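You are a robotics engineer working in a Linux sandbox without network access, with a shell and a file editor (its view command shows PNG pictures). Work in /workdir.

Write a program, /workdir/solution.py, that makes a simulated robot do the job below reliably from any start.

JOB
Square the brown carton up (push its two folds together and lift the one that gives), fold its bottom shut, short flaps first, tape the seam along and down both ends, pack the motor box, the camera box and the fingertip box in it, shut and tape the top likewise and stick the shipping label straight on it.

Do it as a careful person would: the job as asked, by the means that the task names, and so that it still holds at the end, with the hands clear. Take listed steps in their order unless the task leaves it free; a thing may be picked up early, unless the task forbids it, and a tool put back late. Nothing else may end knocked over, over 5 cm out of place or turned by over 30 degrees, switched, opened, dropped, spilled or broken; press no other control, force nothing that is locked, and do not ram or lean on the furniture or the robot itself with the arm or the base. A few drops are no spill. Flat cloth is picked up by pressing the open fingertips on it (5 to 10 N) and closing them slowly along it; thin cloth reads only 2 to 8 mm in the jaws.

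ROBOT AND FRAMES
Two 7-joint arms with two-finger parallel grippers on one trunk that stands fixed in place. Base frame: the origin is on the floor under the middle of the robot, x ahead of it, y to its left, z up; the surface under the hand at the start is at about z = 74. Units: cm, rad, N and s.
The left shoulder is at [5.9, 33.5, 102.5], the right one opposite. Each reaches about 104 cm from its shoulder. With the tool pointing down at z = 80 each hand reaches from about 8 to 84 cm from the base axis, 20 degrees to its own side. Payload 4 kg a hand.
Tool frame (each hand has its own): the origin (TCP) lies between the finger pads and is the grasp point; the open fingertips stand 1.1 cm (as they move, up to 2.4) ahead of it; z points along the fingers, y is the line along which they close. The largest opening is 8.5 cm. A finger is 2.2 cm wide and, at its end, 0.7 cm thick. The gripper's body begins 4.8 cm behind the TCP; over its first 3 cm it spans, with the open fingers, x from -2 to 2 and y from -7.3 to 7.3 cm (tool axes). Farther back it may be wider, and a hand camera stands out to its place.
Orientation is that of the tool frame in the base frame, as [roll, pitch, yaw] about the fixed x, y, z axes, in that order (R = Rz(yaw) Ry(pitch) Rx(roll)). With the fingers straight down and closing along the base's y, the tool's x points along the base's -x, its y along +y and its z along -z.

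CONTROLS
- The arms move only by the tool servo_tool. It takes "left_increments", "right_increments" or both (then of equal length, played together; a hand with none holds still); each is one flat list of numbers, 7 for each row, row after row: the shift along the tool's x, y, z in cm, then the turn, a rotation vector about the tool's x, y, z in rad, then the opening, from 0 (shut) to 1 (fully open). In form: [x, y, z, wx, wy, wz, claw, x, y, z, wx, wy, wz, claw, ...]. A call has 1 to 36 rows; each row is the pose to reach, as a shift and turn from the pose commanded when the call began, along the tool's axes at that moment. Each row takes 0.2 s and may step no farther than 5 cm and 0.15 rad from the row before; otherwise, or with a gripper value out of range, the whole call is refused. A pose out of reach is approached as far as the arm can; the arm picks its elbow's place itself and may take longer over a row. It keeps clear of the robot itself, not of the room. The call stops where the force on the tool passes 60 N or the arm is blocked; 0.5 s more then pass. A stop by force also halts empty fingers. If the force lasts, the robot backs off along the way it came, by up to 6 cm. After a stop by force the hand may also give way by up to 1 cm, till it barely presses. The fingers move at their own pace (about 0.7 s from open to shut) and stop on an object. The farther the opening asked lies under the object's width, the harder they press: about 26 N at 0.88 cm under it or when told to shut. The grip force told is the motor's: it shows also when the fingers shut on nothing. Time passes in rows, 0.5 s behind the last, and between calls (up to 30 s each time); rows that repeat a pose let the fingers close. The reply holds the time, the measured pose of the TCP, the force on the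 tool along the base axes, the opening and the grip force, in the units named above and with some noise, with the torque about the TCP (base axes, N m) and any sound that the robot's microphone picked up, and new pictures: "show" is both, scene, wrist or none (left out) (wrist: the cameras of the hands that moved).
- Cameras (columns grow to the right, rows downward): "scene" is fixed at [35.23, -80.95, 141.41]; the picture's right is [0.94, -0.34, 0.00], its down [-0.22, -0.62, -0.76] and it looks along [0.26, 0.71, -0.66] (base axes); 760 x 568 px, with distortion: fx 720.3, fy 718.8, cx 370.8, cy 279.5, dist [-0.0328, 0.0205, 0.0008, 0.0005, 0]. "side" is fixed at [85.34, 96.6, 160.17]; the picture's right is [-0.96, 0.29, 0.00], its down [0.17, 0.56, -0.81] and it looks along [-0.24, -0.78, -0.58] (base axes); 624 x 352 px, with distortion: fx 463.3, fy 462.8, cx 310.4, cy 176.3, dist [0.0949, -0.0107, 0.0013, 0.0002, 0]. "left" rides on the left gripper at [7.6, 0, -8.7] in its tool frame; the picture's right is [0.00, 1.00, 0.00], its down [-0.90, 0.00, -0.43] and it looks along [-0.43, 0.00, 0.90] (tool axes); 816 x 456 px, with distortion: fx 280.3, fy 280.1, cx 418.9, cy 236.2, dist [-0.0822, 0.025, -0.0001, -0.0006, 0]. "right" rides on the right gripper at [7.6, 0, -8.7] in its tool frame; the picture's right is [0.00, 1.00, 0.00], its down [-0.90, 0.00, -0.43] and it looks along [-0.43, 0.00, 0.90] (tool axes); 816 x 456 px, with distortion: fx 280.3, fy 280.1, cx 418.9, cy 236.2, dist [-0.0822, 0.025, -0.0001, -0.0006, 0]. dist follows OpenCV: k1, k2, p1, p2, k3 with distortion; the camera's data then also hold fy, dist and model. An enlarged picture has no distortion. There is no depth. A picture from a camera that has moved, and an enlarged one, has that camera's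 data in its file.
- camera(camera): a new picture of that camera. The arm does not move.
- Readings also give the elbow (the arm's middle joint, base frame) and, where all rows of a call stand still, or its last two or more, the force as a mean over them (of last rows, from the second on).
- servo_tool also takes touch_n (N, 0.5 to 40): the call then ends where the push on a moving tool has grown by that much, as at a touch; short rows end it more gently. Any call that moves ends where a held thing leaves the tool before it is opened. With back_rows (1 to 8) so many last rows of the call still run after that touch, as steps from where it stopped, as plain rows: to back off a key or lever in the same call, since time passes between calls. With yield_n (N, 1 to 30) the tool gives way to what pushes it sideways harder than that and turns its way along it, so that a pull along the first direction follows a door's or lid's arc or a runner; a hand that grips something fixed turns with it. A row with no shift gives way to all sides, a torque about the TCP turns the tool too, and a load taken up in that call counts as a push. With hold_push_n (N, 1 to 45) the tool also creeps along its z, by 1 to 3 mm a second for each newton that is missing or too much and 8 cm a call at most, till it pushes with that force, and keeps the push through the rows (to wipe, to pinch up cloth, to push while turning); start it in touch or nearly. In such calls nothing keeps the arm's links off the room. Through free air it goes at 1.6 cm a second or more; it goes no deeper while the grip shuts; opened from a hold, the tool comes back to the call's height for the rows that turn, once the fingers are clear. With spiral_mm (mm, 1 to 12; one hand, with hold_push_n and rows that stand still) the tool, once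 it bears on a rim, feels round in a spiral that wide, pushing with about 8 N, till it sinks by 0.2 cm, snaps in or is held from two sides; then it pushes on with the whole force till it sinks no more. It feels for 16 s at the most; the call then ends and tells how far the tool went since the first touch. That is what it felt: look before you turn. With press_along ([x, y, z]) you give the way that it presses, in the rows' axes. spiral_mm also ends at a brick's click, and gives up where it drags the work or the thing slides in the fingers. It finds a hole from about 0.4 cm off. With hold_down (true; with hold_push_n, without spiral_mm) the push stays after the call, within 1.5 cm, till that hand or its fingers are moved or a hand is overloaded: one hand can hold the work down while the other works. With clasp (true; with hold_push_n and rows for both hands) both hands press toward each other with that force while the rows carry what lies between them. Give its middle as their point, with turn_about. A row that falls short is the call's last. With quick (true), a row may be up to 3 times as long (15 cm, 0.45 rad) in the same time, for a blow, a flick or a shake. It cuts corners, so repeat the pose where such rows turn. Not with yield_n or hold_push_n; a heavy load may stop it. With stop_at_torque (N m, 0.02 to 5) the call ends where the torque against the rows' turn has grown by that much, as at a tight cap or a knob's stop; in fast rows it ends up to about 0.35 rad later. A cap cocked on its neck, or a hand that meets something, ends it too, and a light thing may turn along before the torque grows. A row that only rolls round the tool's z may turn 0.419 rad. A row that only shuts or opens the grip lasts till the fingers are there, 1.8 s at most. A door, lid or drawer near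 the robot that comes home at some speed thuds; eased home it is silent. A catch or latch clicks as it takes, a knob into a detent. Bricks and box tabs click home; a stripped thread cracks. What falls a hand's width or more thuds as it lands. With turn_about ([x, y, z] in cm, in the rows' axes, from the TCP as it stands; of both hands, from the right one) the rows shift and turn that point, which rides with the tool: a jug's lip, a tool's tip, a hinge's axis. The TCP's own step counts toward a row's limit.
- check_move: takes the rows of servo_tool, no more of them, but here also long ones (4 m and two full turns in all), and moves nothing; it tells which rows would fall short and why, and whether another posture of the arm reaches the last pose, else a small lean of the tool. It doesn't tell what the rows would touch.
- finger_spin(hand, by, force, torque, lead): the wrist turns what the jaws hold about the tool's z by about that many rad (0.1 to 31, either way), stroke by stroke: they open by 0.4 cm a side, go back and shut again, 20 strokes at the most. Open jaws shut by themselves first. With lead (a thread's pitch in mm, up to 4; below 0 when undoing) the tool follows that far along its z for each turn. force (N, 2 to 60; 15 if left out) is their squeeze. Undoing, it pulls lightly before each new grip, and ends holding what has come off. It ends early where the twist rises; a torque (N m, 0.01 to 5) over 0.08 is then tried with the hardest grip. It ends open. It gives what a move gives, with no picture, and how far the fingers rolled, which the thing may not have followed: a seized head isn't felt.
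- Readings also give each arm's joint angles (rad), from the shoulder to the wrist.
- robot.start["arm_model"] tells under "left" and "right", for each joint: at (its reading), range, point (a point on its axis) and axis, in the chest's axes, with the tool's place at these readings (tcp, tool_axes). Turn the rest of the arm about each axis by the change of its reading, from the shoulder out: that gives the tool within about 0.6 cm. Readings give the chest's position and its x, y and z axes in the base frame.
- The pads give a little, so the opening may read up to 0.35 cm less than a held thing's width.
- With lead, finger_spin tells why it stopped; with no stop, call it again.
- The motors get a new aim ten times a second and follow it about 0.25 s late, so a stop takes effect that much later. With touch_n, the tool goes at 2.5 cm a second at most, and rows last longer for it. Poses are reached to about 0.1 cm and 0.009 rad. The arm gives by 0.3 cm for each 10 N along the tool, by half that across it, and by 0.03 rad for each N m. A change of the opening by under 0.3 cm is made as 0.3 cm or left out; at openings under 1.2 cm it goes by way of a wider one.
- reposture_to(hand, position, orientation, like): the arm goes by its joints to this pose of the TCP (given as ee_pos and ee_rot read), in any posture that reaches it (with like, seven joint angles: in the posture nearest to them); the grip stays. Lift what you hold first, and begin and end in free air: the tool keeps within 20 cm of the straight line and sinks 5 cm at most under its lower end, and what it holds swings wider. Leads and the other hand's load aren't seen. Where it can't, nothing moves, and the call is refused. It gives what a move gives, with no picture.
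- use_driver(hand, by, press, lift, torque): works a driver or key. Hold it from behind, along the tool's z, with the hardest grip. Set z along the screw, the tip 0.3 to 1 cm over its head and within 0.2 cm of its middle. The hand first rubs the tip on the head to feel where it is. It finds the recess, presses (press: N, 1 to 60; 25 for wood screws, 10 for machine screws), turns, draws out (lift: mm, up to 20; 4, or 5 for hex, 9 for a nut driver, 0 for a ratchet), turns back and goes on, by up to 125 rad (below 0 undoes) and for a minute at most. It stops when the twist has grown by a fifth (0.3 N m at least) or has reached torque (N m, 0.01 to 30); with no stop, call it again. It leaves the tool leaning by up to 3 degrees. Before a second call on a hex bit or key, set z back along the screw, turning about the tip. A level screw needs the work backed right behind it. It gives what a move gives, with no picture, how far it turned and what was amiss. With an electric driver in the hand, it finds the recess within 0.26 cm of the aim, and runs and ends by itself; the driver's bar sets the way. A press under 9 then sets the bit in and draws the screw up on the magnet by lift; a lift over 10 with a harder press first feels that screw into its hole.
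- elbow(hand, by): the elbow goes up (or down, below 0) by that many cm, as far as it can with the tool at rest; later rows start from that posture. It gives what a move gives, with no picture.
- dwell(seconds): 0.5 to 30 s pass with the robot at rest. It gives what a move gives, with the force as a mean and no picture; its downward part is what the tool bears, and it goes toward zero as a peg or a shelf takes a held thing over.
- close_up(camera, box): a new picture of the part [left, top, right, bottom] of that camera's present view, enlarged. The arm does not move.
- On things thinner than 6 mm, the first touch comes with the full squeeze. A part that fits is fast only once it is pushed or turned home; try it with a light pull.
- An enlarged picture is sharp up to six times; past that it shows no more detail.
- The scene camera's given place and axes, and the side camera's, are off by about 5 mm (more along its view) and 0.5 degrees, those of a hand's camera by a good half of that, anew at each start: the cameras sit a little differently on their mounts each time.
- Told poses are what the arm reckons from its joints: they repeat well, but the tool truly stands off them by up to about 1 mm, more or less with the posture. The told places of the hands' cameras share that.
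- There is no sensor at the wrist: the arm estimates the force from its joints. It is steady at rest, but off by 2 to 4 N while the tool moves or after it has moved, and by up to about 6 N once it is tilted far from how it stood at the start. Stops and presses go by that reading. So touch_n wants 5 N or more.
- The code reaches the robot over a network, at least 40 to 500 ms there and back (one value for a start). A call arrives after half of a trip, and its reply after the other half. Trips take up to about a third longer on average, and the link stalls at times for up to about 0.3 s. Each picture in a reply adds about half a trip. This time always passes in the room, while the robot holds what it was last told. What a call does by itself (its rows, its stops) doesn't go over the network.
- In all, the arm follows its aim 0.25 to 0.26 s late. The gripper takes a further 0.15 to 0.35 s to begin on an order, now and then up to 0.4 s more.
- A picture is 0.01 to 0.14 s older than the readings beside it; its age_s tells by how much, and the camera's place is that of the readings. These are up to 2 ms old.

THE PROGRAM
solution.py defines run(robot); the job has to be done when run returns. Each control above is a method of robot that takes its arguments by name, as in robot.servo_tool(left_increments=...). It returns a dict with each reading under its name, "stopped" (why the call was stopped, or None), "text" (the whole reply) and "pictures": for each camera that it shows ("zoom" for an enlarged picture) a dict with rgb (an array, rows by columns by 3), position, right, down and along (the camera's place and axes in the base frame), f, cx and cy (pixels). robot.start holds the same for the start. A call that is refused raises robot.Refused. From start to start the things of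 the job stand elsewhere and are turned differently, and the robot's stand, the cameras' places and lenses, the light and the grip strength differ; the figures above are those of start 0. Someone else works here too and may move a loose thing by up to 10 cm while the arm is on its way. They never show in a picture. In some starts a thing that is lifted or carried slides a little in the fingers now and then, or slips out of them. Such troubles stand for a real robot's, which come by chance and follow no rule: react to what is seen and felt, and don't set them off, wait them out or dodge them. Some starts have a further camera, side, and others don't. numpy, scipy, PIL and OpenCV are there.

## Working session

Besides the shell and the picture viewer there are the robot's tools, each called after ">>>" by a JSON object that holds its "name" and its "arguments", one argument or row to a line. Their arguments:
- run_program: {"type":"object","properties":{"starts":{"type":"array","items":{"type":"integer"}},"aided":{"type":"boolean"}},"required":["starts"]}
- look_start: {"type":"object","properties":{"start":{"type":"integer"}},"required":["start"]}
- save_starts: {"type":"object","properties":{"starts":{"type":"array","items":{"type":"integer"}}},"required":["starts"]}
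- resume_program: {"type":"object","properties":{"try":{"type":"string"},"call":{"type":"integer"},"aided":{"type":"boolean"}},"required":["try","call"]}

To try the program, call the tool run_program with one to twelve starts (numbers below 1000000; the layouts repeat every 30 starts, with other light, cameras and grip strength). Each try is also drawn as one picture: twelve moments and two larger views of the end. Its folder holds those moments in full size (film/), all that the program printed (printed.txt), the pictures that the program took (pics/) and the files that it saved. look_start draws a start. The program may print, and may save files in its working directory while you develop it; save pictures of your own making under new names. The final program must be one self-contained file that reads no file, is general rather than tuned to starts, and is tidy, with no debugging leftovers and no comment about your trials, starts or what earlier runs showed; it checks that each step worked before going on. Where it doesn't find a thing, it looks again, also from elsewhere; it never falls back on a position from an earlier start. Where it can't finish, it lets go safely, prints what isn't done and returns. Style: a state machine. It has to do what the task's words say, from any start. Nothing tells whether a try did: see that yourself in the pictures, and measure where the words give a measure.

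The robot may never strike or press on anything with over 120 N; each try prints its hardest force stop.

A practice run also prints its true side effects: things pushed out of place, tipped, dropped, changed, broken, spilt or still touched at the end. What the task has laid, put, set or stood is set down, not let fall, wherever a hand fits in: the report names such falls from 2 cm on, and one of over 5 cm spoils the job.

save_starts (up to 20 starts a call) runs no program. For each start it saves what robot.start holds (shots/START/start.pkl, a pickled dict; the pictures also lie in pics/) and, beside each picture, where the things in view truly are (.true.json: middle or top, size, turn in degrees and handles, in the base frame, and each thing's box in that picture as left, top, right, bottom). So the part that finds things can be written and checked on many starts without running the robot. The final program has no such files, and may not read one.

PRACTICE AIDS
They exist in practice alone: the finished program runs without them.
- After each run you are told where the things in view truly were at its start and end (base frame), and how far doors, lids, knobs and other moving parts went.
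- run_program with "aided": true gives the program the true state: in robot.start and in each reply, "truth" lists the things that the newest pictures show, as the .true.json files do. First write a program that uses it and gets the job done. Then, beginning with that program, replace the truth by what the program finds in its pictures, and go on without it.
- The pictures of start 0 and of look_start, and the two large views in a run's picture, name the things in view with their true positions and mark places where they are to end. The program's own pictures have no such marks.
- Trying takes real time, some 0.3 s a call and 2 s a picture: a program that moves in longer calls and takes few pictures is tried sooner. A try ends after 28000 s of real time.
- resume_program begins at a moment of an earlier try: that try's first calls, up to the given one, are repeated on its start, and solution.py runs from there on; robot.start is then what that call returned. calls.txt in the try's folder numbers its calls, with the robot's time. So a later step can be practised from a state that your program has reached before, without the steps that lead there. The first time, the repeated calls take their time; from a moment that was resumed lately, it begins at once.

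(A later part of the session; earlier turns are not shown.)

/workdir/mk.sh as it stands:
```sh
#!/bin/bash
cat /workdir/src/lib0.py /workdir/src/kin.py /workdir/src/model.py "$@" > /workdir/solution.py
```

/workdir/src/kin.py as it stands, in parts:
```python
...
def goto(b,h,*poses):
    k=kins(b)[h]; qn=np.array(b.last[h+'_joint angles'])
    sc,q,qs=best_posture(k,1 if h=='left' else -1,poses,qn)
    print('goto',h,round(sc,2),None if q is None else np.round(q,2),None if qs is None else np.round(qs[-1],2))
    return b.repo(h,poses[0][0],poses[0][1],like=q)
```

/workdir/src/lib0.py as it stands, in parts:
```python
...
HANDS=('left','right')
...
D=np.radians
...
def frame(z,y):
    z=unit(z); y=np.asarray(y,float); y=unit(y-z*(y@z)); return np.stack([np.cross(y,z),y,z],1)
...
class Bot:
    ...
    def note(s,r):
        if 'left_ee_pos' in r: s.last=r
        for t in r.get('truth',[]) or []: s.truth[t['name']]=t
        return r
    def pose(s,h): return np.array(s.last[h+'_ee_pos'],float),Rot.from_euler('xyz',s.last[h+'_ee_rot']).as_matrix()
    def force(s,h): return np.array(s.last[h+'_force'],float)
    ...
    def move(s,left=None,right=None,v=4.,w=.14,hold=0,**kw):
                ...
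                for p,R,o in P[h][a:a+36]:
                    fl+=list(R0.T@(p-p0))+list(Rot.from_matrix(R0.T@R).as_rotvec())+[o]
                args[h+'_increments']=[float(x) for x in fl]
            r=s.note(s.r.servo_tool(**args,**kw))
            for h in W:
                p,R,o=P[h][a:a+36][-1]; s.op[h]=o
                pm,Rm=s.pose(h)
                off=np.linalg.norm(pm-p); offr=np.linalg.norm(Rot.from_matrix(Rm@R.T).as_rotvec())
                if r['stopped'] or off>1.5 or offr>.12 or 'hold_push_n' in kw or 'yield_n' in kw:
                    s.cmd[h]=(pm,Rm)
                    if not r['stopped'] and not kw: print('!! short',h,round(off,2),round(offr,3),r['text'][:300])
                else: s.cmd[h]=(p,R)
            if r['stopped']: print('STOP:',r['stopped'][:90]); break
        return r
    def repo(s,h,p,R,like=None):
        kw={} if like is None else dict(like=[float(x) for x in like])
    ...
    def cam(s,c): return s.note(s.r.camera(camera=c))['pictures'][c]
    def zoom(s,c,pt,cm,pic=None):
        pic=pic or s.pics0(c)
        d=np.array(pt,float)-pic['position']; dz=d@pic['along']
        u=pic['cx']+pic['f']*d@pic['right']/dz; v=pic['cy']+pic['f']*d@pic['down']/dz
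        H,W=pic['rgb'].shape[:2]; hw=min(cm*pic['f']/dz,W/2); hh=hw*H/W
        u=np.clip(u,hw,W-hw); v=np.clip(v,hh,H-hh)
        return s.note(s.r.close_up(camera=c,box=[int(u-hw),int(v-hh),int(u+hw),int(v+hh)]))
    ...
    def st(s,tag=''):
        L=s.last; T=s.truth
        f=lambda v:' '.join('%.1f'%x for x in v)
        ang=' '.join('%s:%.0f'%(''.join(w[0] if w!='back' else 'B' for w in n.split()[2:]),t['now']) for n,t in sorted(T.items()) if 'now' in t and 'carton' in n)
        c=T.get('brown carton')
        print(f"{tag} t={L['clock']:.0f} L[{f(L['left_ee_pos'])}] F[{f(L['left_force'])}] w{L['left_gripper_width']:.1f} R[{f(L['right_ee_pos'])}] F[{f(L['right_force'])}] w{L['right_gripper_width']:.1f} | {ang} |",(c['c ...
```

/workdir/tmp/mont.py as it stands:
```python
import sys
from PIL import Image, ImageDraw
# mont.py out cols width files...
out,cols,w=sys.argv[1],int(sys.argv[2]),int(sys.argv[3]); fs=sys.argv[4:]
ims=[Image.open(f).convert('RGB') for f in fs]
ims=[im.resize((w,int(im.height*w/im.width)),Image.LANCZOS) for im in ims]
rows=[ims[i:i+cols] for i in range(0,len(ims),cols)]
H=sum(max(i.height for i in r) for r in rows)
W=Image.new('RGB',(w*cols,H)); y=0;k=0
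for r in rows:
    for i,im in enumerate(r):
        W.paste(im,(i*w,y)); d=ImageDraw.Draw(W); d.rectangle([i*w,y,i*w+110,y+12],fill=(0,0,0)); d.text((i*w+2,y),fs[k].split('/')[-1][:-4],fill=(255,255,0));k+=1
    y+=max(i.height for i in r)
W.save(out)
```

>>> {"name": "resume_program", "arguments": {
  "try": "006_start17",
  "call": 14,
  "aided": true
}}

```text
start 17: the program ran to its end; ended at 56 s after 21 calls; force stops 0; side effects: pk carton left is still touched; picture: runs/007_start17/film.png
truly, at the start (base frame, cm): brown carton middle [47.5, -15.9, 74.2], turned -90.0 degrees; motor box middle [34.8, 15.4, 76.0], turned -173.0 degrees; brown carton inside top [43.0, -15.9, 83.4], turned -90.0 degrees; camera box middle [37.1, 24.5, 75.7], turned 124.0 degrees; fingertip box middle [47.4, 11.3, 75.5], turned -44.0 degrees; shipping label middle [59.0, 8.0, 81.5], turned -90.0 degrees; label feeder middle [61.6, 8.0, 77.7], turned -90.0 degrees; masking tape middle [58.5, 27.0, 75.2], turned -90.0 degrees; brown carton back wall middle [47.5, -34.1, 75.2], turned to 178.0 degrees (shut 90.0, open 0.0); brown carton right wall middle [47.5, -36.0, 74.5], turned to 2.0 degrees (shut 90.0, open 0.0); brown carton back bottom flap middle [37.8, -34.1, 75.2], turned to 0.0 degrees (shut 90.0, open 0.0); brown carton back top flap middle [57.2, -34.1, 75.2], turned to 0.0 degrees (shut 90.0, open 0.0); brown carton left wall middle [47.5, -14.0, 74.9], turned to 2.0 degrees (shut 90.0, open 0.0); brown carton right bottom flap middle [38.2, -36.0, 74.5], turned to -0.0 degrees (shut 90.0, open 0.0); brown carton right top flap middle [56.8, -36.0, 74.5], turned to -0.0 degrees (shut 90.0, open 0.0); brown carton left bottom flap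 middle [38.2, -14.0, 74.9], turned to 0.0 degrees (shut 90.0, open 0.0)
truly, at the end (base frame, cm): brown carton middle [44.7, -16.6, 74.2], turned -91.0 degrees; motor box middle [34.8, 15.4, 76.0], turned -173.0 degrees; brown carton inside top [40.3, -16.6, 83.4], turned -91.0 degrees; camera box middle [37.1, 24.5, 75.7], turned 124.0 degrees; fingertip box middle [47.4, 11.3, 75.5], turned -44.0 degrees; shipping label middle [59.0, 8.0, 81.5], turned -90.0 degrees; brown carton left wall middle [44.8, -14.7, 74.9], turned to 2.0 degrees (shut 90.0, open 0.0); brown carton left bottom flap middle [35.5, -14.6, 74.9], turned to 0.0 degrees (shut 90.0, open 0.0); brown carton left top flap middle [54.1, -14.8, 74.9], turned to 0.0 degrees (shut 90.0, open 0.0); brown carton front bottom flap middle [35.1, -16.5, 74.2], turned to 0.0 degrees (shut 90.0, open 0.0); brown carton front top flap middle [54.4, -16.7, 74.2], turned to 0.0 degrees (shut 90.0, open 0.0); brown carton back wall middle [44.5, -34.8, 75.2], turned to 178.0 degrees (shut 90.0, open 0.0); brown carton back bottom flap middle [34.8, -34.7, 75.2], turned to 0.0 degrees (shut 90.0, open 0.0); brown carton back top flap middle [54.2, -34.9, 75.2], turned to 0.0 degrees (shut 90.0, open 0.0); label feeder middle [61.6, 8.0, 77.7], turned -90.0 degrees; red tape gun middle [50.9, -59.6, 76.9], turned 10.0 degrees
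truly, parts that move: brown carton back wall turns from 90 (shut) to 0 (open) degrees: 178 at the start, 178 to 178 on the way, 178 at the end; brown carton right wall turns from 90 (shut) to 0 (open) degrees: 2 at the start, 2 to 2 on the way, 2 at the end; brown carton back bottom flap turns from 90 (shut) to 0 (open) degrees: 0 at the start, 0 to 0 on the way, 0 at the end; brown carton back top flap turns from 90 (shut) to 0 (open) degrees: 0 at the start, 0 to 0 on the way, 0 at the end; brown carton left wall turns from 90 (shut) to 0 (open) degrees: 2 at the start, 2 to 2 on the way, 2 at the end; brown carton right bottom flap turns from 90 (shut) to 0 (open) degrees: -0 at the start, -0 to -0 on the way, 0 at the end; brown carton right top flap turns from 90 (shut) to 0 (open) degrees: -0 at the start, -0 to -0 on the way, 0 at the end; brown carton left bottom flap turns from 90 (shut) to 0 (open) degrees: 0 at the start, 0 to 0 on the way, 0 at the end
L in t=36 L[44.6 -4.5 76.5] F[1.7 0.3 0.4] w0.0 R[44.6 -50.1 76.5] F[0.3 2.1 2.9] w0.0 | Bbf:0 Btf:0 Bw:178 fbf:0 ftf:0 lbf:0 ltf:0 lw:2 rbf:0 rtf:0 rw:2 | ([44.6, -17.2, 74.2], -91.0, 0)
STOP: stopped in row 11 (right hand): the force on the tool changed by as much as was asked; the
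R in t=39 L[44.7 -4.1 76.6] F[0.1 -1.1 2.2] w0.0 R[44.6 -48.1 76.5] F[1.0 1.7 1.8] w0.0 | Bbf:0 Btf:0 Bw:178 fbf:0 ftf:0 lbf:0 ltf:0 lw:2 rbf:0 rtf:0 rw:2 | ([44.7, -16.6, 74.2], -91.0, 0)
4 t=41 L[44.7 -4.1 76.5] F[0.3 -1.1 2.4] w0.0 R[44.5 -47.7 77.4] F[0.5 1.6 1.3] w0.0 | Bbf:0 Btf:0 Bw:178 fbf:0 ftf:0 lbf:0 ltf:0 lw:2 rbf:0 rtf:0 rw:2 | ([44.7, -16.6, 74.2], -91.0, 0)
8 t=42 L[44.7 -4.1 76.5] F[0.0 -1.0 2.0] w0.0 R[44.5 -47.3 78.6] F[1.0 2.8 1.2] w0.0 | Bbf:0 Btf:0 Bw:178 fbf:0 ftf:0 lbf:0 ltf:0 lw:2 rbf:0 rtf:0 rw:2 | ([44.7, -16.6, 74.2], -91.0, 0)
15 t=44 L[44.7 -4.1 76.5] F[-0.3 -1.0 1.9] w0.0 R[44.6 -46.2 80.6] F[0.3 1.5 1.1] w0.0 | Bbf:0 Btf:0 Bw:178 fbf:0 ftf:0 lbf:0 ltf:0 lw:2 rbf:0 rtf:0 rw:2 | ([44.7, -16.6, 74.2], -91.0, 0)
30 t=47 L[44.7 -4.1 76.5] F[-0.3 -1.0 1.5] w0.0 R[44.6 -43.5 84.1] F[0.9 2.1 0.3] w0.0 | Bbf:0 Btf:0 Bw:178 fbf:0 ftf:0 lbf:0 ltf:0 lw:2 rbf:0 rtf:0 rw:2 | ([44.7, -16.6, 74.2], -91.0, 0)
45 t=49 L[44.7 -4.1 76.5] F[-0.2 -1.2 1.5] w0.0 R[44.6 -41.0 87.3] F[-0.8 3.0 0.3] w0.0 | Bbf:0 Btf:0 Bw:178 fbf:0 ftf:0 lbf:0 ltf:0 lw:2 rbf:0 rtf:0 rw:2 | ([44.7, -16.6, 74.2], -91.0, 0)
60 t=51 L[44.7 -4.1 76.5] F[-0.1 -1.4 1.0] w0.0 R[44.5 -37.8 89.8] F[-0.2 2.3 0.5] w0.0 | Bbf:0 Btf:0 Bw:178 fbf:0 ftf:0 lbf:0 ltf:0 lw:2 rbf:0 rtf:0 rw:2 | ([44.7, -16.6, 74.2], -91.0, 0)
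75 t=54 L[44.7 -4.1 76.5] F[-0.3 -1.3 1.0] w0.0 R[44.5 -34.0 91.4] F[0.7 1.5 0.9] w0.0 | Bbf:0 Btf:0 Bw:178 fbf:0 ftf:0 lbf:0 ltf:0 lw:2 rbf:0 rtf:0 rw:2 | ([44.7, -16.6, 74.2], -91.0, 0)
90 t=56 L[44.7 -4.1 76.5] F[-0.2 -1.3 1.0] w0.0 R[44.5 -29.9 91.9] F[1.0 0.9 1.7] w0.0 | Bbf:0 Btf:0 Bw:178 fbf:0 ftf:0 lbf:0 ltf:0 lw:2 rbf:0 rtf:0 rw:2 | ([44.7, -16.6, 74.2], -91.0, 0)
```

```bash
cd /workdir; python3 - <<'E'
s=open('src/lib0.py').read()
s=s.replace("            if r['stopped']: print(","            if r['stopped']:\n                for h in HANDS: s.cmd[h]=s.pose(h)\n            if r['stopped']: print(")
open('src/lib0.py','w').write(s)
E
cat > src/e2.py <<'E'
def run(robot):
    b=Bot(robot); b.cam('side'); b.cam('scene'); c=np.array(b.truth['brown carton']['centre']); cx=c[0]; yl=c[1]+11; yh=c[1]-11
    C=[c[0]-3,c[1]-5,82]
    def see(t): b.cam('scene'); b.st(t)
    for h in HANDS: b.cmd[h]=(b.cmd[h][0]+Z*.15,b.cmd[h][1])
    b.move(left=(b.cmd['left'][0]-Y*1.6,),v=.4); b.st('L in')
    b.move(right=(b.cmd['right'][0]+Y*1.6,),v=.3); b.st('R in')
    for i in range(6):
        b.move(right=(b.cmd['right'][0]+Y*.25,),v=.3,hold=2); b.st('R in')
        if b.force('right')[1]<-10: break
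    see('pressed'); b.zoom('scene',[cx,yh-18,75],8)
    p0=b.cmd['right'][0].copy()
    for th in [2,4,8,15,30,45,60,75,90]:
        r=18.2-min(th/30,1)*1.5
        p=p0+np.array([0,18.2-r*np.cos(D(th)),r*np.sin(D(th))])
        b.move(right=(p,),v=1,hold=2); see(th)
E
./mk.sh src/e2.py
```

```text
(no output)
```

>>> {"name": "resume_program", "arguments": {
  "try": "006_start17",
  "call": 14,
  "aided": true
}}

```text
start 17: the program ran to its end; ended at 69 s after 30 calls; force stops 0; side effects: pk carton left is still touched; picture: runs/008_start17/film.png
truly, at the start (base frame, cm): brown carton middle [47.5, -15.9, 74.2], turned -90.0 degrees; motor box middle [34.8, 15.4, 76.0], turned -173.0 degrees; brown carton inside top [43.0, -15.9, 83.4], turned -90.0 degrees; camera box middle [37.1, 24.5, 75.7], turned 124.0 degrees; fingertip box middle [47.4, 11.3, 75.5], turned -44.0 degrees; shipping label middle [59.0, 8.0, 81.5], turned -90.0 degrees; label feeder middle [61.6, 8.0, 77.7], turned -90.0 degrees; masking tape middle [58.5, 27.0, 75.2], turned -90.0 degrees; brown carton back wall middle [47.5, -34.1, 75.2], turned to 178.0 degrees (shut 90.0, open 0.0); brown carton right wall middle [47.5, -36.0, 74.5], turned to 2.0 degrees (shut 90.0, open 0.0); brown carton back bottom flap middle [37.8, -34.1, 75.2], turned to 0.0 degrees (shut 90.0, open 0.0); brown carton back top flap middle [57.2, -34.1, 75.2], turned to 0.0 degrees (shut 90.0, open 0.0); brown carton left wall middle [47.5, -14.0, 74.9], turned to 2.0 degrees (shut 90.0, open 0.0); brown carton right bottom flap middle [38.2, -36.0, 74.5], turned to -0.0 degrees (shut 90.0, open 0.0); brown carton right top flap middle [56.8, -36.0, 74.5], turned to -0.0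 degrees (shut 90.0, open 0.0); brown carton left bottom flap middle [38.2, -14.0, 74.9], turned to 0.0 degrees (shut 90.0, open 0.0)
truly, at the end (base frame, cm): brown carton middle [44.6, -16.5, 74.2], turned -90.0 degrees; motor box middle [34.8, 15.4, 76.0], turned -173.0 degrees; brown carton inside top [40.1, -16.5, 83.4], turned -90.0 degrees; camera box middle [37.1, 24.5, 75.7], turned 124.0 degrees; fingertip box middle [47.4, 11.3, 75.5], turned -44.0 degrees; shipping label middle [59.0, 8.0, 81.5], turned -90.0 degrees; brown carton left wall middle [44.6, -14.6, 74.9], turned to 2.0 degrees (shut 90.0, open 0.0); brown carton left bottom flap middle [35.3, -14.5, 74.9], turned to 0.0 degrees (shut 90.0, open 0.0); brown carton left top flap middle [53.9, -14.6, 74.9], turned to 0.0 degrees (shut 90.0, open 0.0); brown carton front bottom flap middle [34.9, -16.5, 74.2], turned to 0.0 degrees (shut 90.0, open 0.0); brown carton front top flap middle [54.3, -16.6, 74.2], turned to 0.0 degrees (shut 90.0, open 0.0); brown carton back wall middle [44.5, -34.7, 75.2], turned to 178.0 degrees (shut 90.0, open 0.0); label feeder middle [61.6, 8.0, 77.7], turned -90.0 degrees; brown carton back bottom flap middle [34.8, -34.6, 75.2], turned to 0.0 degrees (shut 90.0, open 0.0); brown carton back top flap middle [54.2, -34.7, 75.2], turned to 0.0 degrees (shut 90.0, open 0.0); masking tape middle [58.5, 27.0, 75.2], turned -90.0 degrees
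truly, parts that move: brown carton back wall turns from 90 (shut) to 0 (open) degrees: 178 at the start, 178 to 178 on the way, 178 at the end; brown carton right wall turns from 90 (shut) to 0 (open) degrees: 2 at the start, 2 to 2 on the way, 2 at the end; brown carton back bottom flap turns from 90 (shut) to 0 (open) degrees: 0 at the start, 0 to 0 on the way, 0 at the end; brown carton back top flap turns from 90 (shut) to 0 (open) degrees: 0 at the start, 0 to 0 on the way, 0 at the end; brown carton left wall turns from 90 (shut) to 0 (open) degrees: 2 at the start, 2 to 2 on the way, 2 at the end; brown carton right bottom flap turns from 90 (shut) to 0 (open) degrees: -0 at the start, -0 to -0 on the way, 0 at the end; brown carton right top flap turns from 90 (shut) to 0 (open) degrees: -0 at the start, -0 to -0 on the way, 0 at the end; brown carton left bottom flap turns from 90 (shut) to 0 (open) degrees: 0 at the start, 0 to 0 on the way, 0 at the end
.0 | Btf:0 Bw:178 fbf:0 ftf:0 lbf:0 ltf:0 lw:2 rbf:0 rtf:0 rw:2 | ([44.6, -16.7, 74.3], -91.0, 1)
R in t=43 L[44.7 -3.9 76.5] F[1.6 4.4 1.9] w0.0 R[44.5 -47.9 76.6] F[0.6 -4.5 3.6] w0.0 | Btf:0 Bw:178 fbf:0 ftf:0 lbf:0 ltf:0 lw:2 rbf:0 rtf:0 rw:2 | ([44.6, -16.5, 74.3], -91.0, 1)
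R in t=45 L[44.7 -3.8 76.5] F[1.2 5.3 2.4] w0.0 R[44.6 -47.7 76.6] F[0.5 -6.2 4.1] w0.0 | Btf:0 Bw:178 fbf:0 ftf:0 lbf:0 ltf:0 lw:2 rbf:0 rtf:0 rw:2 | ([44.6, -16.4, 74.3], -91.0, 0)
R in t=46 L[44.7 -3.7 76.5] F[1.2 6.2 2.6] w0.0 R[44.6 -47.6 76.7] F[0.7 -7.0 3.9] w0.0 | Btf:0 Bw:178 fbf:0 ftf:0 lbf:0 ltf:0 lw:2 rbf:0 rtf:0 rw:2 | ([44.6, -16.3, 74.2], -91.0, 0)
pressed t=46 L[44.7 -3.7 76.5] F[1.2 6.2 2.6] w0.0 R[44.6 -47.6 76.7] F[0.7 -7.0 3.9] w0.0 | Btf:0 Bw:178 fbf:0 ftf:0 lbf:0 ltf:0 lw:2 rbf:0 rtf:0 rw:2 | ([44.6, -16.3, 74.2], -91.0, 0)
2 t=48 L[44.7 -3.8 76.5] F[1.0 5.2 2.6] w0.0 R[44.6 -47.1 77.2] F[1.5 -2.9 3.4] w0.0 | Btf:0 Bw:178 fbf:0 ftf:0 lbf:0 ltf:0 lw:2 rbf:0 rtf:0 rw:2 | ([44.6, -16.3, 74.2], -90.0, 0)
4 t=50 L[44.6 -4.0 76.6] F[1.3 2.4 2.8] w0.0 R[44.5 -46.7 77.8] F[1.5 1.6 1.7] w0.0 | Bbf:0 Btf:0 Bw:178 fbf:0 ftf:0 lbf:0 ltf:0 lw:2 rbf:0 rtf:0 rw:2 | ([44.6, -16.4, 74.2], -90.0, 0)
8 t=52 L[44.6 -4.1 76.6] F[1.2 1.7 3.4] w0.0 R[44.5 -46.4 79.0] F[0.3 1.7 0.3] w0.0 | Bbf:0 Btf:0 Bw:178 fbf:0 ftf:0 lbf:0 ltf:0 lw:2 rbf:0 rtf:0 rw:2 | ([44.6, -16.5, 74.2], -90.0, 0)
15 t=55 L[44.6 -4.1 76.6] F[1.3 1.4 3.1] w0.0 R[44.5 -45.6 81.0] F[0.0 2.3 0.9] w0.0 | Bbf:0 Btf:0 Bw:178 fbf:0 ftf:0 lbf:0 ltf:0 lw:2 rbf:0 rtf:0 rw:2 | ([44.6, -16.5, 74.2], -90.0, 0)
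30 t=57 L[44.6 -4.1 76.6] F[1.4 1.5 3.1] w0.0 R[44.5 -43.2 84.9] F[0.1 2.0 1.7] w0.0 | Bbf:0 Btf:0 Bw:178 fbf:0 ftf:0 lbf:0 ltf:0 lw:2 rbf:0 rtf:0 rw:2 | ([44.6, -16.5, 74.2], -90.0, 0)
45 t=60 L[44.6 -4.1 76.6] F[1.4 1.5 3.2] w0.0 R[44.5 -40.5 88.3] F[1.1 1.4 0.2] w0.0 | Bbf:0 Btf:0 Bw:178 fbf:0 ftf:0 lbf:0 ltf:0 lw:2 rbf:0 rtf:0 rw:2 | ([44.6, -16.5, 74.2], -90.0, 0)
60 t=63 L[44.6 -4.0 76.6] F[1.1 1.2 3.1] w0.0 R[44.5 -37.1 90.9] F[0.9 1.4 1.5] w0.0 | Bbf:0 Btf:0 Bw:178 fbf:0 ftf:0 lbf:0 ltf:0 lw:2 rbf:0 rtf:0 rw:2 | ([44.6, -16.5, 74.2], -90.0, 0)
75 t=65 L[44.6 -4.0 76.6] F[0.9 1.2 3.1] w0.0 R[44.5 -33.1 92.7] F[0.8 2.4 0.5] w0.0 | Bbf:0 Btf:0 Bw:178 fbf:0 ftf:0 lbf:0 ltf:0 lw:2 rbf:0 rtf:0 rw:2 | ([44.6, -16.5, 74.2], -90.0, 0)
90 t=68 L[44.6 -4.0 76.6] F[1.0 1.3 3.0] w0.0 R[44.5 -28.8 93.2] F[-0.1 1.4 1.5] w0.0 | Bbf:0 Btf:0 Bw:178 fbf:0 ftf:0 lbf:0 ltf:0 lw:2 rbf:0 rtf:0 rw:2 | ([44.6, -16.5, 74.2], -90.0, 0)
```

```bash
cd /workdir; head -8 runs/008_start17/printed.txt; ls runs/008_start17/pics/*.png | tr '\n' ' '; python3 tmp/mont.py tmp/a.png 2 760 $(ls runs/008_start17/pics/*zoom.png | tail -1) $(ls runs/008_start17/pics/*scene.png | tail -9 | head -1)
```

```text
L in t=36 L[44.6 -4.1 76.5] F[1.9 0.3 0.5] w0.0 R[44.6 -50.1 76.5] F[0.4 2.1 2.8] w0.0 | Btf:0 Bw:178 fbf:0 ftf:0 lbf:0 ltf:0 lw:2 rbf:0 rtf:0 rw:2 | ([44.6, -17.2, 74.2], -91.0, 0)
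R in t=38 L[44.6 -4.1 76.5] F[1.9 0.5 0.2] w0.0 R[44.6 -48.5 76.5] F[0.3 1.8 1.9] w0.0 | Btf:0 Bw:178 fbf:0 ftf:0 lbf:0 ltf:0 lw:2 rbf:0 rtf:0 rw:2 | ([44.6, -17.0, 74.2], -90.0, 0)
R in t=39 L[44.6 -4.1 76.5] F[2.0 0.4 0.5] w0.0 R[44.5 -48.2 76.5] F[1.3 1.9 0.4] w0.0 | Btf:0 Bw:178 fbf:0 ftf:0 lbf:0 ltf:0 lw:2 rbf:0 rtf:0 rw:2 | ([44.6, -16.9, 74.3], -90.0, 1)
R in t=40 L[44.7 -4.0 76.5] F[1.9 1.9 1.1] w0.0 R[44.6 -48.1 76.6] F[0.3 -1.1 1.6] w0.0 | Btf:0 Bw:178 fbf:0 ftf:0 lbf:0 ltf:0 lw:2 rbf:0 rtf:0 rw:2 | ([44.6, -16.7, 74.3], -90.0, 1)
R in t=42 L[44.7 -4.0 76.5] F[1.7 2.8 1.6] w0.0 R[44.5 -48.0 76.5] F[0.1 -2.6 2.5] w0.0 | Btf:0 Bw:178 fbf:0 ftf:0 lbf:0 ltf:0 lw:2 rbf:0 rtf:0 rw:2 | ([44.6, -16.7, 74.3], -91.0, 1)
R in t=43 L[44.7 -3.9 76.5] F[1.6 4.4 1.9] w0.0 R[44.5 -47.9 76.6] F[0.6 -4.5 3.6] w0.0 | Btf:0 Bw:178 fbf:0 ftf:0 lbf:0 ltf:0 lw:2 rbf:0 rtf:0 rw:2 | ([44.6, -16.5, 74.3], -91.0, 1)
R in t=45 L[44.7 -3.8 76.5] F[1.2 5.3 2.4] w0.0 R[44.6 -47.7 76.6] F[0.5 -6.2 4.1] w0.0 | Btf:0 Bw:178 fbf:0 ftf:0 lbf:0 ltf:0 lw:2 rbf:0 rtf:0 rw:2 | ([44.6, -16.4, 74.3], -91.0, 0)
R in t=46 L[44.7 -3.7 76.5] F[1.2 6.2 2.6] w0.0 R[44.6 -47.6 76.7] F[0.7 -7.0 3.9] w0.0 | Btf:0 Bw:178 fbf:0 ftf:0 lbf:0 ltf:0 lw:2 rbf:0 rtf:0 rw:2 | ([44.6, -16.3, 74.2], -91.0, 0)
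runs/008_start17/pics/021_scene.png runs/008_start17/pics/022_side.png runs/008_start17/pics/023_scene.png runs/008_start17/pics/034_scene.png runs/008_start17/pics/035_zoom.png runs/008_start17/pics/037_scene.png runs/008_start17/pics/039_scene.png runs/008_start17/pics/041_scene.png runs/008_start17/pics/043_scene.png runs/008_start17/pics/045_scene.png runs/008_start17/pics/047_scene.png runs/008_start17/pics/049_scene.png runs/008_start17/pics/051_scene.png runs/008_start17/pics/053_scene.png 
```

View /workdir/tmp/a.png

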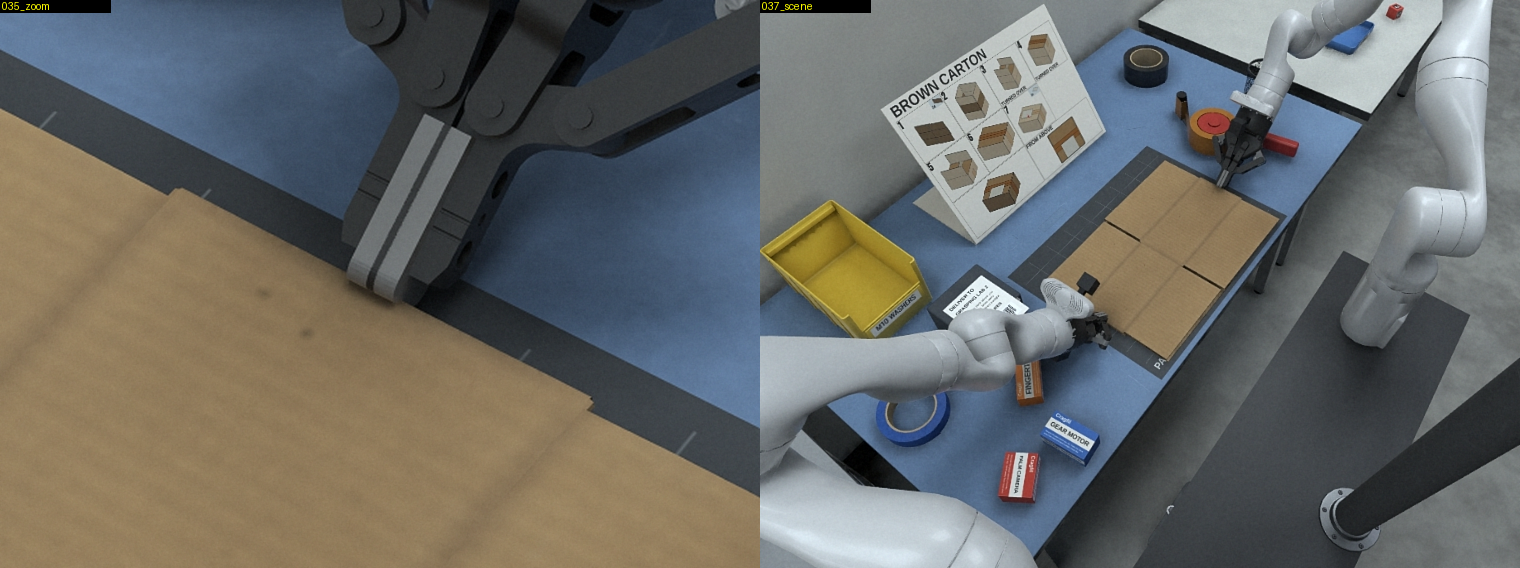

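```bash
cd /workdir; cat > src/e2.py <<'E'
def run(robot):
    b=Bot(robot); b.cam('side'); b.cam('scene'); c=np.array(b.truth['brown carton']['centre']); cx=c[0]; yl=c[1]+11; yh=c[1]-11
    def see(t): b.cam('scene'); b.st(t)
    for h in HANDS: b.cmd[h]=(b.cmd[h][0]+Z*.15,b.cmd[h][1])
    b.move(left=(b.cmd['left'][0]-Y*1.7,),v=.4)
    tl=D(12); zr=np.array([0,np.sin(tl),-np.cos(tl)]); RR=frame(zr,X)
    Rr=lambda y,z:(np.array([cx,y,z])-zr*2.4,RR,0)
    yr=yh-18.2
    b.move(right=[Rr(yr-2.5,76),Rr(yr-2.5,74.4),Rr(yr-1,74.4)],v=.6); b.st('R in')
    for i in range(8):
        b.move(right=(b.cmd['right'][0]+Y*.4,),v=.3,hold=2)
        if b.force('right')[1]<-7: break
    see('pressed')
    p0=b.cmd['right'][0].copy()
    for th in [4,8,15,30,45,60,75,90,100]:
        r=18.2-min(th/60,1)*2
        p=p0+np.array([0,18.2-r*np.cos(D(th))-min(1,th/60)*1.5,r*np.sin(D(th))])
        b.move(right=(p,),v=1,hold=2); see(th)
    b.move(right=(p-Y*12,),v=.5,hold=2); see('back')
    b.r.dwell(seconds=10); see('10s')
E
./mk.sh src/e2.py
```

```text
(no output)
```

>>> {"name": "resume_program", "arguments": {
  "try": "006_start17",
  "call": 14,
  "aided": true
}}

```text
start 17: the program ran to its end; ended at 86 s after 31 calls; force stops 0; side effects: pk carton left is still touched; picture: runs/009_start17/film.png
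truly, at the start (base frame, cm): brown carton middle [47.5, -15.9, 74.2], turned -90.0 degrees; motor box middle [34.8, 15.4, 76.0], turned -173.0 degrees; brown carton inside top [43.0, -15.9, 83.4], turned -90.0 degrees; camera box middle [37.1, 24.5, 75.7], turned 124.0 degrees; fingertip box middle [47.4, 11.3, 75.5], turned -44.0 degrees; shipping label middle [59.0, 8.0, 81.5], turned -90.0 degrees; label feeder middle [61.6, 8.0, 77.7], turned -90.0 degrees; masking tape middle [58.5, 27.0, 75.2], turned -90.0 degrees; brown carton back wall middle [47.5, -34.1, 75.2], turned to 178.0 degrees (shut 90.0, open 0.0); brown carton right wall middle [47.5, -36.0, 74.5], turned to 2.0 degrees (shut 90.0, open 0.0); brown carton back bottom flap middle [37.8, -34.1, 75.2], turned to 0.0 degrees (shut 90.0, open 0.0); brown carton back top flap middle [57.2, -34.1, 75.2], turned to 0.0 degrees (shut 90.0, open 0.0); brown carton left wall middle [47.5, -14.0, 74.9], turned to 2.0 degrees (shut 90.0, open 0.0); brown carton right bottom flap middle [38.2, -36.0, 74.5], turned to -0.0 degrees (shut 90.0, open 0.0); brown carton right top flap middle [56.8, -36.0, 74.5], turned to -0.0 degrees (shut 90.0, open 0.0); brown carton left bottom flap middle [38.2, -14.0, 74.9], turned to 0.0 degrees (shut 90.0, open 0.0)
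truly, at the end (base frame, cm): brown carton middle [44.9, -14.5, 74.2], turned -92.0 degrees; motor box middle [34.8, 15.4, 76.0], turned -173.0 degrees; brown carton inside top [40.4, -14.4, 83.4], turned -92.0 degrees; camera box middle [37.1, 24.5, 75.7], turned 124.0 degrees; fingertip box middle [47.4, 11.3, 75.5], turned -44.0 degrees; shipping label middle [59.0, 8.0, 81.5], turned -90.0 degrees; brown carton left wall middle [44.9, -12.6, 74.9], turned to 2.0 degrees (shut 90.0, open 0.0); brown carton left bottom flap middle [35.6, -12.3, 74.9], turned to 0.1 degrees (shut 90.0, open 0.0); brown carton left top flap middle [54.2, -12.9, 74.9], turned to 0.1 degrees (shut 90.0, open 0.0); brown carton front bottom flap middle [35.2, -14.2, 74.2], turned to 0.0 degrees (shut 90.0, open 0.0); brown carton front top flap middle [54.6, -14.8, 74.2], turned to 0.0 degrees (shut 90.0, open 0.0); brown carton back wall middle [44.3, -32.7, 75.2], turned to 178.0 degrees (shut 90.0, open 0.0); label feeder middle [61.6, 8.0, 77.7], turned -90.0 degrees; brown carton back top flap middle [54.0, -33.0, 75.2], turned to 0.2 degrees (shut 90.0, open 0.0); brown carton back bottom flap middle [34.6, -32.4, 75.2], turned to 0.2 degrees (shut 90.0, open 0.0); red tape gun middle [50.9, -59.6, 76.9], turned 10.0 degrees
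truly, parts that move: brown carton back wall turns from 90 (shut) to 0 (open) degrees: 178 at the start, 178 to 178 on the way, 178 at the end; brown carton right wall turns from 90 (shut) to 0 (open) degrees: 2 at the start, 2 to 2 on the way, 2 at the end; brown carton back bottom flap turns from 90 (shut) to 0 (open) degrees: 0 at the start, 0 to 0.2 on the way, 0.2 at the end; brown carton back top flap turns from 90 (shut) to 0 (open) degrees: 0 at the start, 0 to 0.9 on the way, 0.2 at the end; brown carton left wall turns from 90 (shut) to 0 (open) degrees: 2 at the start, 2 to 2.1 on the way, 2 at the end; brown carton right bottom flap turns from 90 (shut) to 0 (open) degrees: -0 at the start, -1 to 0.1 on the way, 0.1 at the end; brown carton right top flap turns from 90 (shut) to 0 (open) degrees: -0 at the start, -1 to 0.1 on the way, 0 at the end; brown carton left bottom flap turns from 90 (shut) to 0 (open) degrees: 0 at the start, 0 to 0.1 on the way, 0.1 at the end
47 L[44.7 -3.8 76.6] F[-0.1 7.5 5.1] w0.0 R[44.7 -46.9 78.0] F[0.1 -11.1 -0.6] w0.0 | Bbf:0 Btf:0 Bw:178 fbf:0 ftf:0 lbf:0 ltf:0 lw:2 rbf:0 rtf:0 rw:2 | ([44.7, -16.1, 74.5], -90.0, 2)
8 t=50 L[44.8 -3.7 76.6] F[-0.3 8.5 5.1] w0.0 R[44.7 -46.7 79.2] F[-1.2 -9.7 0.1] w0.0 | Bbf:0 Btf:0 Bw:178 fbf:0 ftf:0 lbf:0 ltf:0 lw:2 rbf:0 rtf:0 rw:2 | ([44.7, -16.1, 74.9], -90.0, 4)
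15 t=52 L[44.8 -3.6 76.6] F[-0.3 10.7 5.8] w0.0 R[44.6 -46.4 81.3] F[-0.5 -14.1 0.5] w0.0 | Bbf:0 Btf:0 Bw:178 fbf:0 ftf:0 lbf:0 ltf:0 lw:2 rbf:0 rtf:0 rw:2 | ([44.7, -15.9, 75.4], -91.0, 7)
30 t=54 L[44.9 -3.1 76.6] F[-1.5 17.3 7.7] w0.0 R[44.8 -45.2 85.6] F[0.6 -23.6 4.4] w0.0 | Bbf:0 Btf:0 Bw:178 fbf:0 ftf:0 lbf:0 ltf:0 lw:2 rbf:0 rtf:0 rw:2 | ([44.9, -15.3, 76.6], -91.0, 13)
!! short right 2.51 0.049 clock: 57.1
left_ee_pos: [45.08, -2.63, 76.7]
left_ee_rot: [-3.136, -0.763, -1.558]
left_force: [-1.5, 26.5, 13.1]
left_mean force: [-1.5, 26.11, 12.97]
left_wrist_torque: [0.67, -0.15, 0.38]
left_gripper_width: 0.0
left_grip_force: 15.5
left_joint angles: [-0.147, 1.075, -0.757, 1.958, -1.066, 0.10
45 t=57 L[45.1 -2.6 76.7] F[-1.5 26.5 13.1] w0.0 R[44.8 -43.5 89.1] F[0.9 -36.3 12.2] w0.0 | Bbf:0 Btf:0 Bw:178 fbf:0 ftf:0 lbf:0 ltf:0 lw:2 rbf:0 rtf:0 rw:2 | ([45.0, -14.4, 77.6], -91.0, 18)
STOP: stopped in row 6 (right hand): the arm was blocked; the commanded pose is now the measured
60 t=60 L[45.1 -2.4 77.0] F[0.3 0.4 5.6] w0.0 R[44.2 -42.8 90.0] F[0.4 0.9 -0.5] w0.0 | Bbf:0 Btf:1 Bw:178 fbf:0 ftf:0 lbf:0 ltf:0 lw:2 rbf:0 rtf:0 rw:2 | ([44.9, -14.5, 74.2], -92.0, 0)
75 t=63 L[45.1 -2.4 77.0] F[0.7 1.1 6.0] w0.0 R[44.7 -33.8 92.4] F[-0.1 -0.8 0.5] w0.0 | Bbf:0 Btf:0 Bw:178 fbf:0 ftf:0 lbf:0 ltf:0 lw:2 rbf:0 rtf:0 rw:2 | ([44.9, -14.5, 74.2], -92.0, 0)
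90 t=66 L[45.1 -2.4 77.0] F[0.7 0.8 5.9] w0.0 R[44.6 -29.6 92.9] F[0.2 -0.1 0.6] w0.0 | Bbf:0 Btf:0 Bw:178 fbf:0 ftf:0 lbf:0 ltf:0 lw:2 rbf:0 rtf:0 rw:2 | ([44.9, -14.5, 74.2], -92.0, 0)
100 t=68 L[45.1 -2.5 76.9] F[0.9 0.9 5.9] w0.0 R[44.6 -26.8 92.7] F[-0.5 -1.0 0.9] w0.0 | Bbf:0 Btf:0 Bw:178 fbf:0 ftf:0 lbf:0 ltf:0 lw:2 rbf:0 rtf:0 rw:2 | ([44.9, -14.5, 74.2], -92.0, 0)
back t=75 L[45.1 -2.5 76.9] F[0.8 0.8 5.7] w0.0 R[44.6 -38.8 92.7] F[-0.5 0.3 0.7] w0.0 | Bbf:0 Btf:0 Bw:178 fbf:0 ftf:0 lbf:0 ltf:0 lw:2 rbf:0 rtf:0 rw:2 | ([44.9, -14.5, 74.2], -92.0, 0)
10s t=75 L[45.1 -2.5 76.9] F[0.8 0.8 5.7] w0.0 R[44.6 -38.8 92.7] F[-0.5 0.3 0.7] w0.0 | Bbf:0 Btf:0 Bw:178 fbf:0 ftf:0 lbf:0 ltf:0 lw:2 rbf:0 rtf:0 rw:2 | ([44.9, -14.5, 74.2], -92.0, 0)
```

```bash
cd /workdir; python3 - <<'E'
s=open('src/lib0.py').read()
s=s.replace("r['text'][:300])","'')").replace("off>1.5 or offr>.12","off>3 or offr>.15")
open('src/lib0.py','w').write(s)
E
cat > src/e2.py <<'E'
def run(robot):
    b=Bot(robot); b.cam('side'); b.cam('scene'); c=np.array(b.truth['brown carton']['centre']); cx=c[0]; yl=c[1]+11; yh=c[1]-11
    def see(t): b.cam('scene'); b.st(t)
    def L(y,z,t):
        zl=np.array([0,-np.sin(D(t)),-np.cos(D(t))]); R=frame(zl,-X); return (np.array([cx,y,z])-zl*2.4-R[:,0]*1.1,R,0)
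    def Rr(y,z,t):
        zr=np.array([0,np.sin(D(t)),-np.cos(D(t))]); R=frame(zr,X); return (np.array([cx,y,z])-zr*2.4-R[:,0]*1.1,R,0)
    yr=yh-18.2
    b.move(left=[L(yl+1.5,76.5,45),L(yl+1.5,76,6),L(yl+1.5,74.2,6),L(yl,74.2,6)],right=[Rr(yr-1.5,76.5,45),Rr(yr-1.5,76,-6),Rr(yr-1.5,74.3,-6),Rr(yr,74.3,-6)],v=.6); b.st('in')
    for i in range(8):
        b.move(right=(b.cmd['right'][0]+Y*.3+Z*.05,),left=(b.cmd['left'][0]-Y*.3,),v=.3,hold=2); see(i)
        if b.truth['brown carton left wall']['now']>4 or b.force('right')[1]<-35: break
    for i in range(6):
        b.move(right=(b.cmd['right'][0]+Y*.1+Z*.5,),v=.3,hold=2); see(i)
E
./mk.sh src/e2.py
```

```text
(no output)
```

>>> {"name": "resume_program", "arguments": {
  "try": "006_start17",
  "call": 14,
  "aided": true
}}

```text
start 17: the program ran to its end; ended at 67 s after 31 calls; force stops 0; side effects: pk carton is still touched; pk carton right is still touched; pk carton back is still touched; pk carton left is still touched; picture: runs/010_start17/film.png
truly, at the start (base frame, cm): brown carton middle [47.5, -15.9, 74.2], turned -90.0 degrees; motor box middle [34.8, 15.4, 76.0], turned -173.0 degrees; brown carton inside top [43.0, -15.9, 83.4], turned -90.0 degrees; camera box middle [37.1, 24.5, 75.7], turned 124.0 degrees; fingertip box middle [47.4, 11.3, 75.5], turned -44.0 degrees; shipping label middle [59.0, 8.0, 81.5], turned -90.0 degrees; label feeder middle [61.6, 8.0, 77.7], turned -90.0 degrees; masking tape middle [58.5, 27.0, 75.2], turned -90.0 degrees; brown carton back wall middle [47.5, -34.1, 75.2], turned to 178.0 degrees (shut 90.0, open 0.0); brown carton right wall middle [47.5, -36.0, 74.5], turned to 2.0 degrees (shut 90.0, open 0.0); brown carton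 back bottom flap middle [37.8, -34.1, 75.2], turned to 0.0 degrees (shut 90.0, open 0.0); brown carton back top flap middle [57.2, -34.1, 75.2], turned to 0.0 degrees (shut 90.0, open 0.0); brown carton left wall middle [47.5, -14.0, 74.9], turned to 2.0 degrees (shut 90.0, open 0.0); brown carton right bottom flap middle [38.2, -36.0, 74.5], turned to -0.0 degrees (shut 90.0, open 0.0); brown carton right top flap middle [56.8, -36.0, 74.5], turned to -0.0 degrees (shut 90.0, open 0.0); brown carton left bottom flap middle [38.2, -14.0, 74.9], turned to 0.0 degrees (shut 90.0, open 0.0)
truly, at the end (base frame, cm): brown carton middle [44.9, -16.9, 74.2], turned -91.0 degrees; motor box middle [34.8, 15.4, 76.0], turned -173.0 degrees; brown carton inside top [40.4, -16.8, 83.4], turned -91.0 degrees; camera box middle [37.1, 24.5, 75.7], turned 124.0 degrees; fingertip box middle [47.4, 11.3, 75.5], turned -44.0 degrees; shipping label middle [59.0, 8.0, 81.5], turned -90.0 degrees; brown carton left wall middle [44.9, -14.7, 76.8], turned to 14.6 degrees (shut 90.0, open 0.0); brown carton back wall middle [44.5, -34.5, 79.1], turned to 165.4 degrees (shut 90.0, open 0.0); brown carton left bottom flap middle [35.6, -14.5, 76.8], turned to 0.0 degrees (shut 90.0, open 0.0); brown carton left top flap middle [54.2, -14.9, 76.8], turned to 0.0 degrees (shut 90.0, open 0.0); brown carton right bottom flap middle [35.2, -36.6, 76.5], turned to 0.0 degrees (shut 90.0, open 0.0); brown carton back top flap middle [54.2, -34.7, 79.1], turned to 0.0 degrees (shut 90.0, open 0.0); brown carton back bottom flap middle [34.8, -34.3, 79.1], turned to 0.0 degrees (shut 90.0, open 0.0); brown carton front bottom flap middle [35.2, -16.7, 74.2], turned to 0.0 degrees (shut 90.0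, open 0.0); red tape gun middle [50.9, -59.6, 76.9], turned 10.0 degrees; brown carton front top flap middle [54.6, -17.1, 74.2], turned to 0.0 degrees (shut 90.0, open 0.0)
truly, parts that move: brown carton back wall turns from 90 (shut) to 0 (open) degrees: 178 at the start, 165.4 to 178 on the way, 165.4 at the end; brown carton right wall turns from 90 (shut) to 0 (open) degrees: 2 at the start, 2 to 14.6 on the way, 14.6 at the end; brown carton back bottom flap turns from 90 (shut) to 0 (open) degrees: 0 at the start, 0 to 0 on the way, 0 at the end; brown carton back top flap turns from 90 (shut) to 0 (open) degrees: 0 at the start, 0 to 0 on the way, 0 at the end; brown carton left wall turns from 90 (shut) to 0 (open) degrees: 2 at the start, 2 to 14.6 on the way, 14.6 at the end; brown carton right bottom flap turns from 90 (shut) to 0 (open) degrees: -0 at the start, -0 to -0 on the way, 0 at the end; brown carton right top flap turns from 90 (shut) to 0 (open) degrees: -0 at the start, -0 to -0 on the way, 0 at the end; brown carton left bottom flap turns from 90 (shut) to 0 (open) degrees: 0 at the start, 0 to 0 on the way, 0 at the end
Bbf:0 Btf:0 Bw:178 fbf:0 lbf:0 ltf:0 lw:2 rbf:0 rtf:0 rw:2 | ([44.6, -17.1, 74.2], -91.0, 0)
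1 t=42 L[44.7 -4.8 76.5] F[-2.2 10.9 3.6] w0.0 R[44.6 -47.2 76.9] F[-1.1 -12.3 0.8] w0.0 | Bbf:0 Btf:0 Bw:178 fbf:0 lbf:0 ltf:0 lw:2 rbf:0 rtf:0 rw:2 | ([44.7, -17.1, 74.2], -91.0, 0)
2 t=44 L[44.7 -4.8 76.5] F[-2.4 15.5 4.7] w0.0 R[44.5 -47.2 77.0] F[-0.7 -16.1 0.3] w0.0 | Bbf:0 Btf:0 Bw:178 fbf:0 lbf:0 ltf:0 lw:2 rbf:0 rtf:0 rw:2 | ([44.7, -17.1, 74.2], -91.0, 0)
3 t=46 L[44.7 -4.8 76.5] F[-3.6 20.5 6.4] w0.0 R[44.5 -47.2 77.1] F[-0.7 -21.0 -0.5] w0.0 | Bbf:0 Btf:0 Bw:177 fbf:0 lbf:0 ltf:0 lw:3 rbf:0 rtf:0 rw:3 | ([44.7, -17.1, 74.2], -91.0, 0)
4 t=48 L[44.8 -4.9 76.5] F[-3.9 24.1 7.4] w0.0 R[44.5 -47.1 77.1] F[-0.5 -25.7 -0.1] w0.0 | Bbf:0 Btf:0 Bw:177 fbf:0 lbf:0 ltf:0 lw:3 rbf:0 rtf:0 rw:3 | ([44.7, -17.1, 74.2], -91.0, 0)
5 t=50 L[44.8 -4.8 76.5] F[-4.3 28.0 8.4] w0.0 R[44.5 -47.1 77.3] F[-1.0 -30.4 0.1] w0.0 | Bbf:0 Btf:0 Bw:176 fbf:0 lbf:0 ltf:0 lw:4 rbf:0 rtf:0 rw:4 | ([44.7, -17.0, 74.2], -91.0, 0)
6 t=52 L[44.9 -4.8 76.5] F[-4.4 32.5 9.5] w0.0 R[44.5 -47.1 77.3] F[-1.0 -34.6 1.0] w0.0 | Bbf:0 Btf:0 Bw:176 fbf:0 lbf:0 ltf:0 lw:4 rbf:0 rtf:0 rw:4 | ([44.8, -17.0, 74.2], -91.0, 0)
7 t=54 L[44.9 -4.8 76.5] F[-4.9 36.4 10.8] w0.0 R[44.5 -47.0 77.5] F[-1.1 -39.1 1.3] w0.0 | Bbf:0 Btf:0 Bw:176 fbf:0 lbf:0 ltf:0 lw:4 rbf:0 rtf:0 rw:4 | ([44.8, -17.0, 74.2], -91.0, 0)
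0 t=56 L[45.0 -4.8 76.5] F[-4.5 36.6 10.9] w0.0 R[44.5 -47.0 78.1] F[-2.4 -40.2 4.5] w0.0 | Bbf:0 Btf:0 Bw:174 fbf:0 lbf:0 ltf:0 lw:6 rbf:0 rtf:0 rw:6 | ([44.8, -17.0, 74.2], -91.0, 0)
1 t=58 L[45.0 -4.8 76.5] F[-4.2 36.7 10.9] w0.0 R[44.5 -46.9 78.5] F[-0.6 -39.3 4.5] w0.0 | Bbf:0 Btf:0 Bw:172 fbf:0 lbf:0 ltf:0 lw:8 rbf:0 rtf:0 rw:8 | ([44.8, -17.0, 74.2], -91.0, 0)
2 t=60 L[45.0 -4.8 76.5] F[-4.0 36.8 10.7] w0.0 R[44.5 -46.8 79.1] F[-1.1 -40.1 4.8] w0.0 | Bbf:0 Btf:0 Bw:171 fbf:0 lbf:0 ltf:0 lw:9 rbf:0 rtf:0 rw:9 | ([44.9, -17.0, 74.2], -91.0, 0)
3 t=62 L[45.0 -4.8 76.5] F[-3.7 36.9 10.8] w0.0 R[44.5 -46.7 79.6] F[-0.9 -40.4 6.4] w0.0 | Bbf:0 Btf:0 Bw:169 fbf:0 lbf:0 ltf:0 lw:11 rbf:0 rtf:0 rw:11 | ([44.9, -17.0, 74.2], -91.0, 0)
4 t=64 L[45.0 -4.7 76.5] F[-3.7 37.1 10.4] w0.0 R[44.5 -46.6 80.2] F[-1.4 -40.6 7.8] w0.0 | Bbf:0 Btf:0 Bw:167 fbf:0 lbf:0 ltf:0 lw:13 rbf:0 rtf:0 rw:13 | ([44.9, -16.9, 74.2], -91.0, 0)
5 t=66 L[45.0 -4.7 76.5] F[-3.5 37.2 10.4] w0.0 R[44.5 -46.4 80.8] F[-0.1 -39.2 9.0] w0.0 | Bbf:0 Btf:0 Bw:165 fbf:0 lbf:0 ltf:0 lw:15 rbf:0 rtf:0 rw:15 | ([44.9, -16.9, 74.2], -91.0, 0)
```

```bash
cd /workdir; cat > src/e2.py <<'E'
def run(robot):
    b=Bot(robot); b.cam('side'); b.cam('scene'); c=np.array(b.truth['brown carton']['centre']); cx=c[0]; yl=c[1]+11; yh=c[1]-11
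    def see(t): b.cam('scene'); b.st(t)
    def L(y,z,t):
        zl=np.array([0,-np.sin(D(t)),-np.cos(D(t))]); R=frame(zl,-X); return (np.array([cx,y,z])-zl*2.4-R[:,0]*1.1,R,0)
    def Rr(y,z,t,back=0):
        zr=np.array([0,np.sin(D(t)),-np.cos(D(t))]); R=frame(zr,-X); return (np.array([cx,y,z])-zr*(2.4-back)+R[:,0]*1.1,R,0)
    def L2(th,pre):
        t=np.interp(th,[0,15,60],[6,6,45]); return L(yl-pre,74.2+2.2*(np.sin(D(t))-np.sin(D(6))),t)
    yr=yh-18.2
    def arc(th,pre):
        t=-np.interp(th,[2,90],[6,35]); a=D(th*.45)
        return Rr(yh-18.2*np.cos(D(th))+pre*np.cos(a),74.3+18.2*np.sin(D(th))+.35-pre*np.sin(a)*.6,t,1.0)
    b.move(right=(b.cmd['right'][0]+Z*18,))
    goto(b,'right',Rr(yr-1.5,95,-6),Rr(yr-1.5,75,-6),arc(50,0),arc(110,0))
    b.move(left=[L(yl+1.5,76.5,45),L(yl+1.5,76,6)],right=[Rr(yr-1.5,80,-6),Rr(yr-1.5,76,-6)],v=3)
    b.move(left=[L(yl+1.5,74.2,6),L(yl,74.2,6)],right=[Rr(yr-1.5,74.3,-6),arc(2,0)],v=.6); b.st('in')
    for th,pre in [(3,1.4),(6,1.4),(15,1.3),(30,.7),(45,.5),(60,.5),(75,.5),(90,.5)]:
        b.move(right=arc(th,pre),left=L2(th,pre),v=.5,w=.05,hold=2); see(th)
    b.move(right=[arc(t,.3) for t in (80,70,60,50)],v=.5,w=.05,hold=2); see('back')
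    b.note(b.r.dwell(seconds=10)); see('10s')
E
./mk.sh src/e2.py
```

```text
(no output)
```

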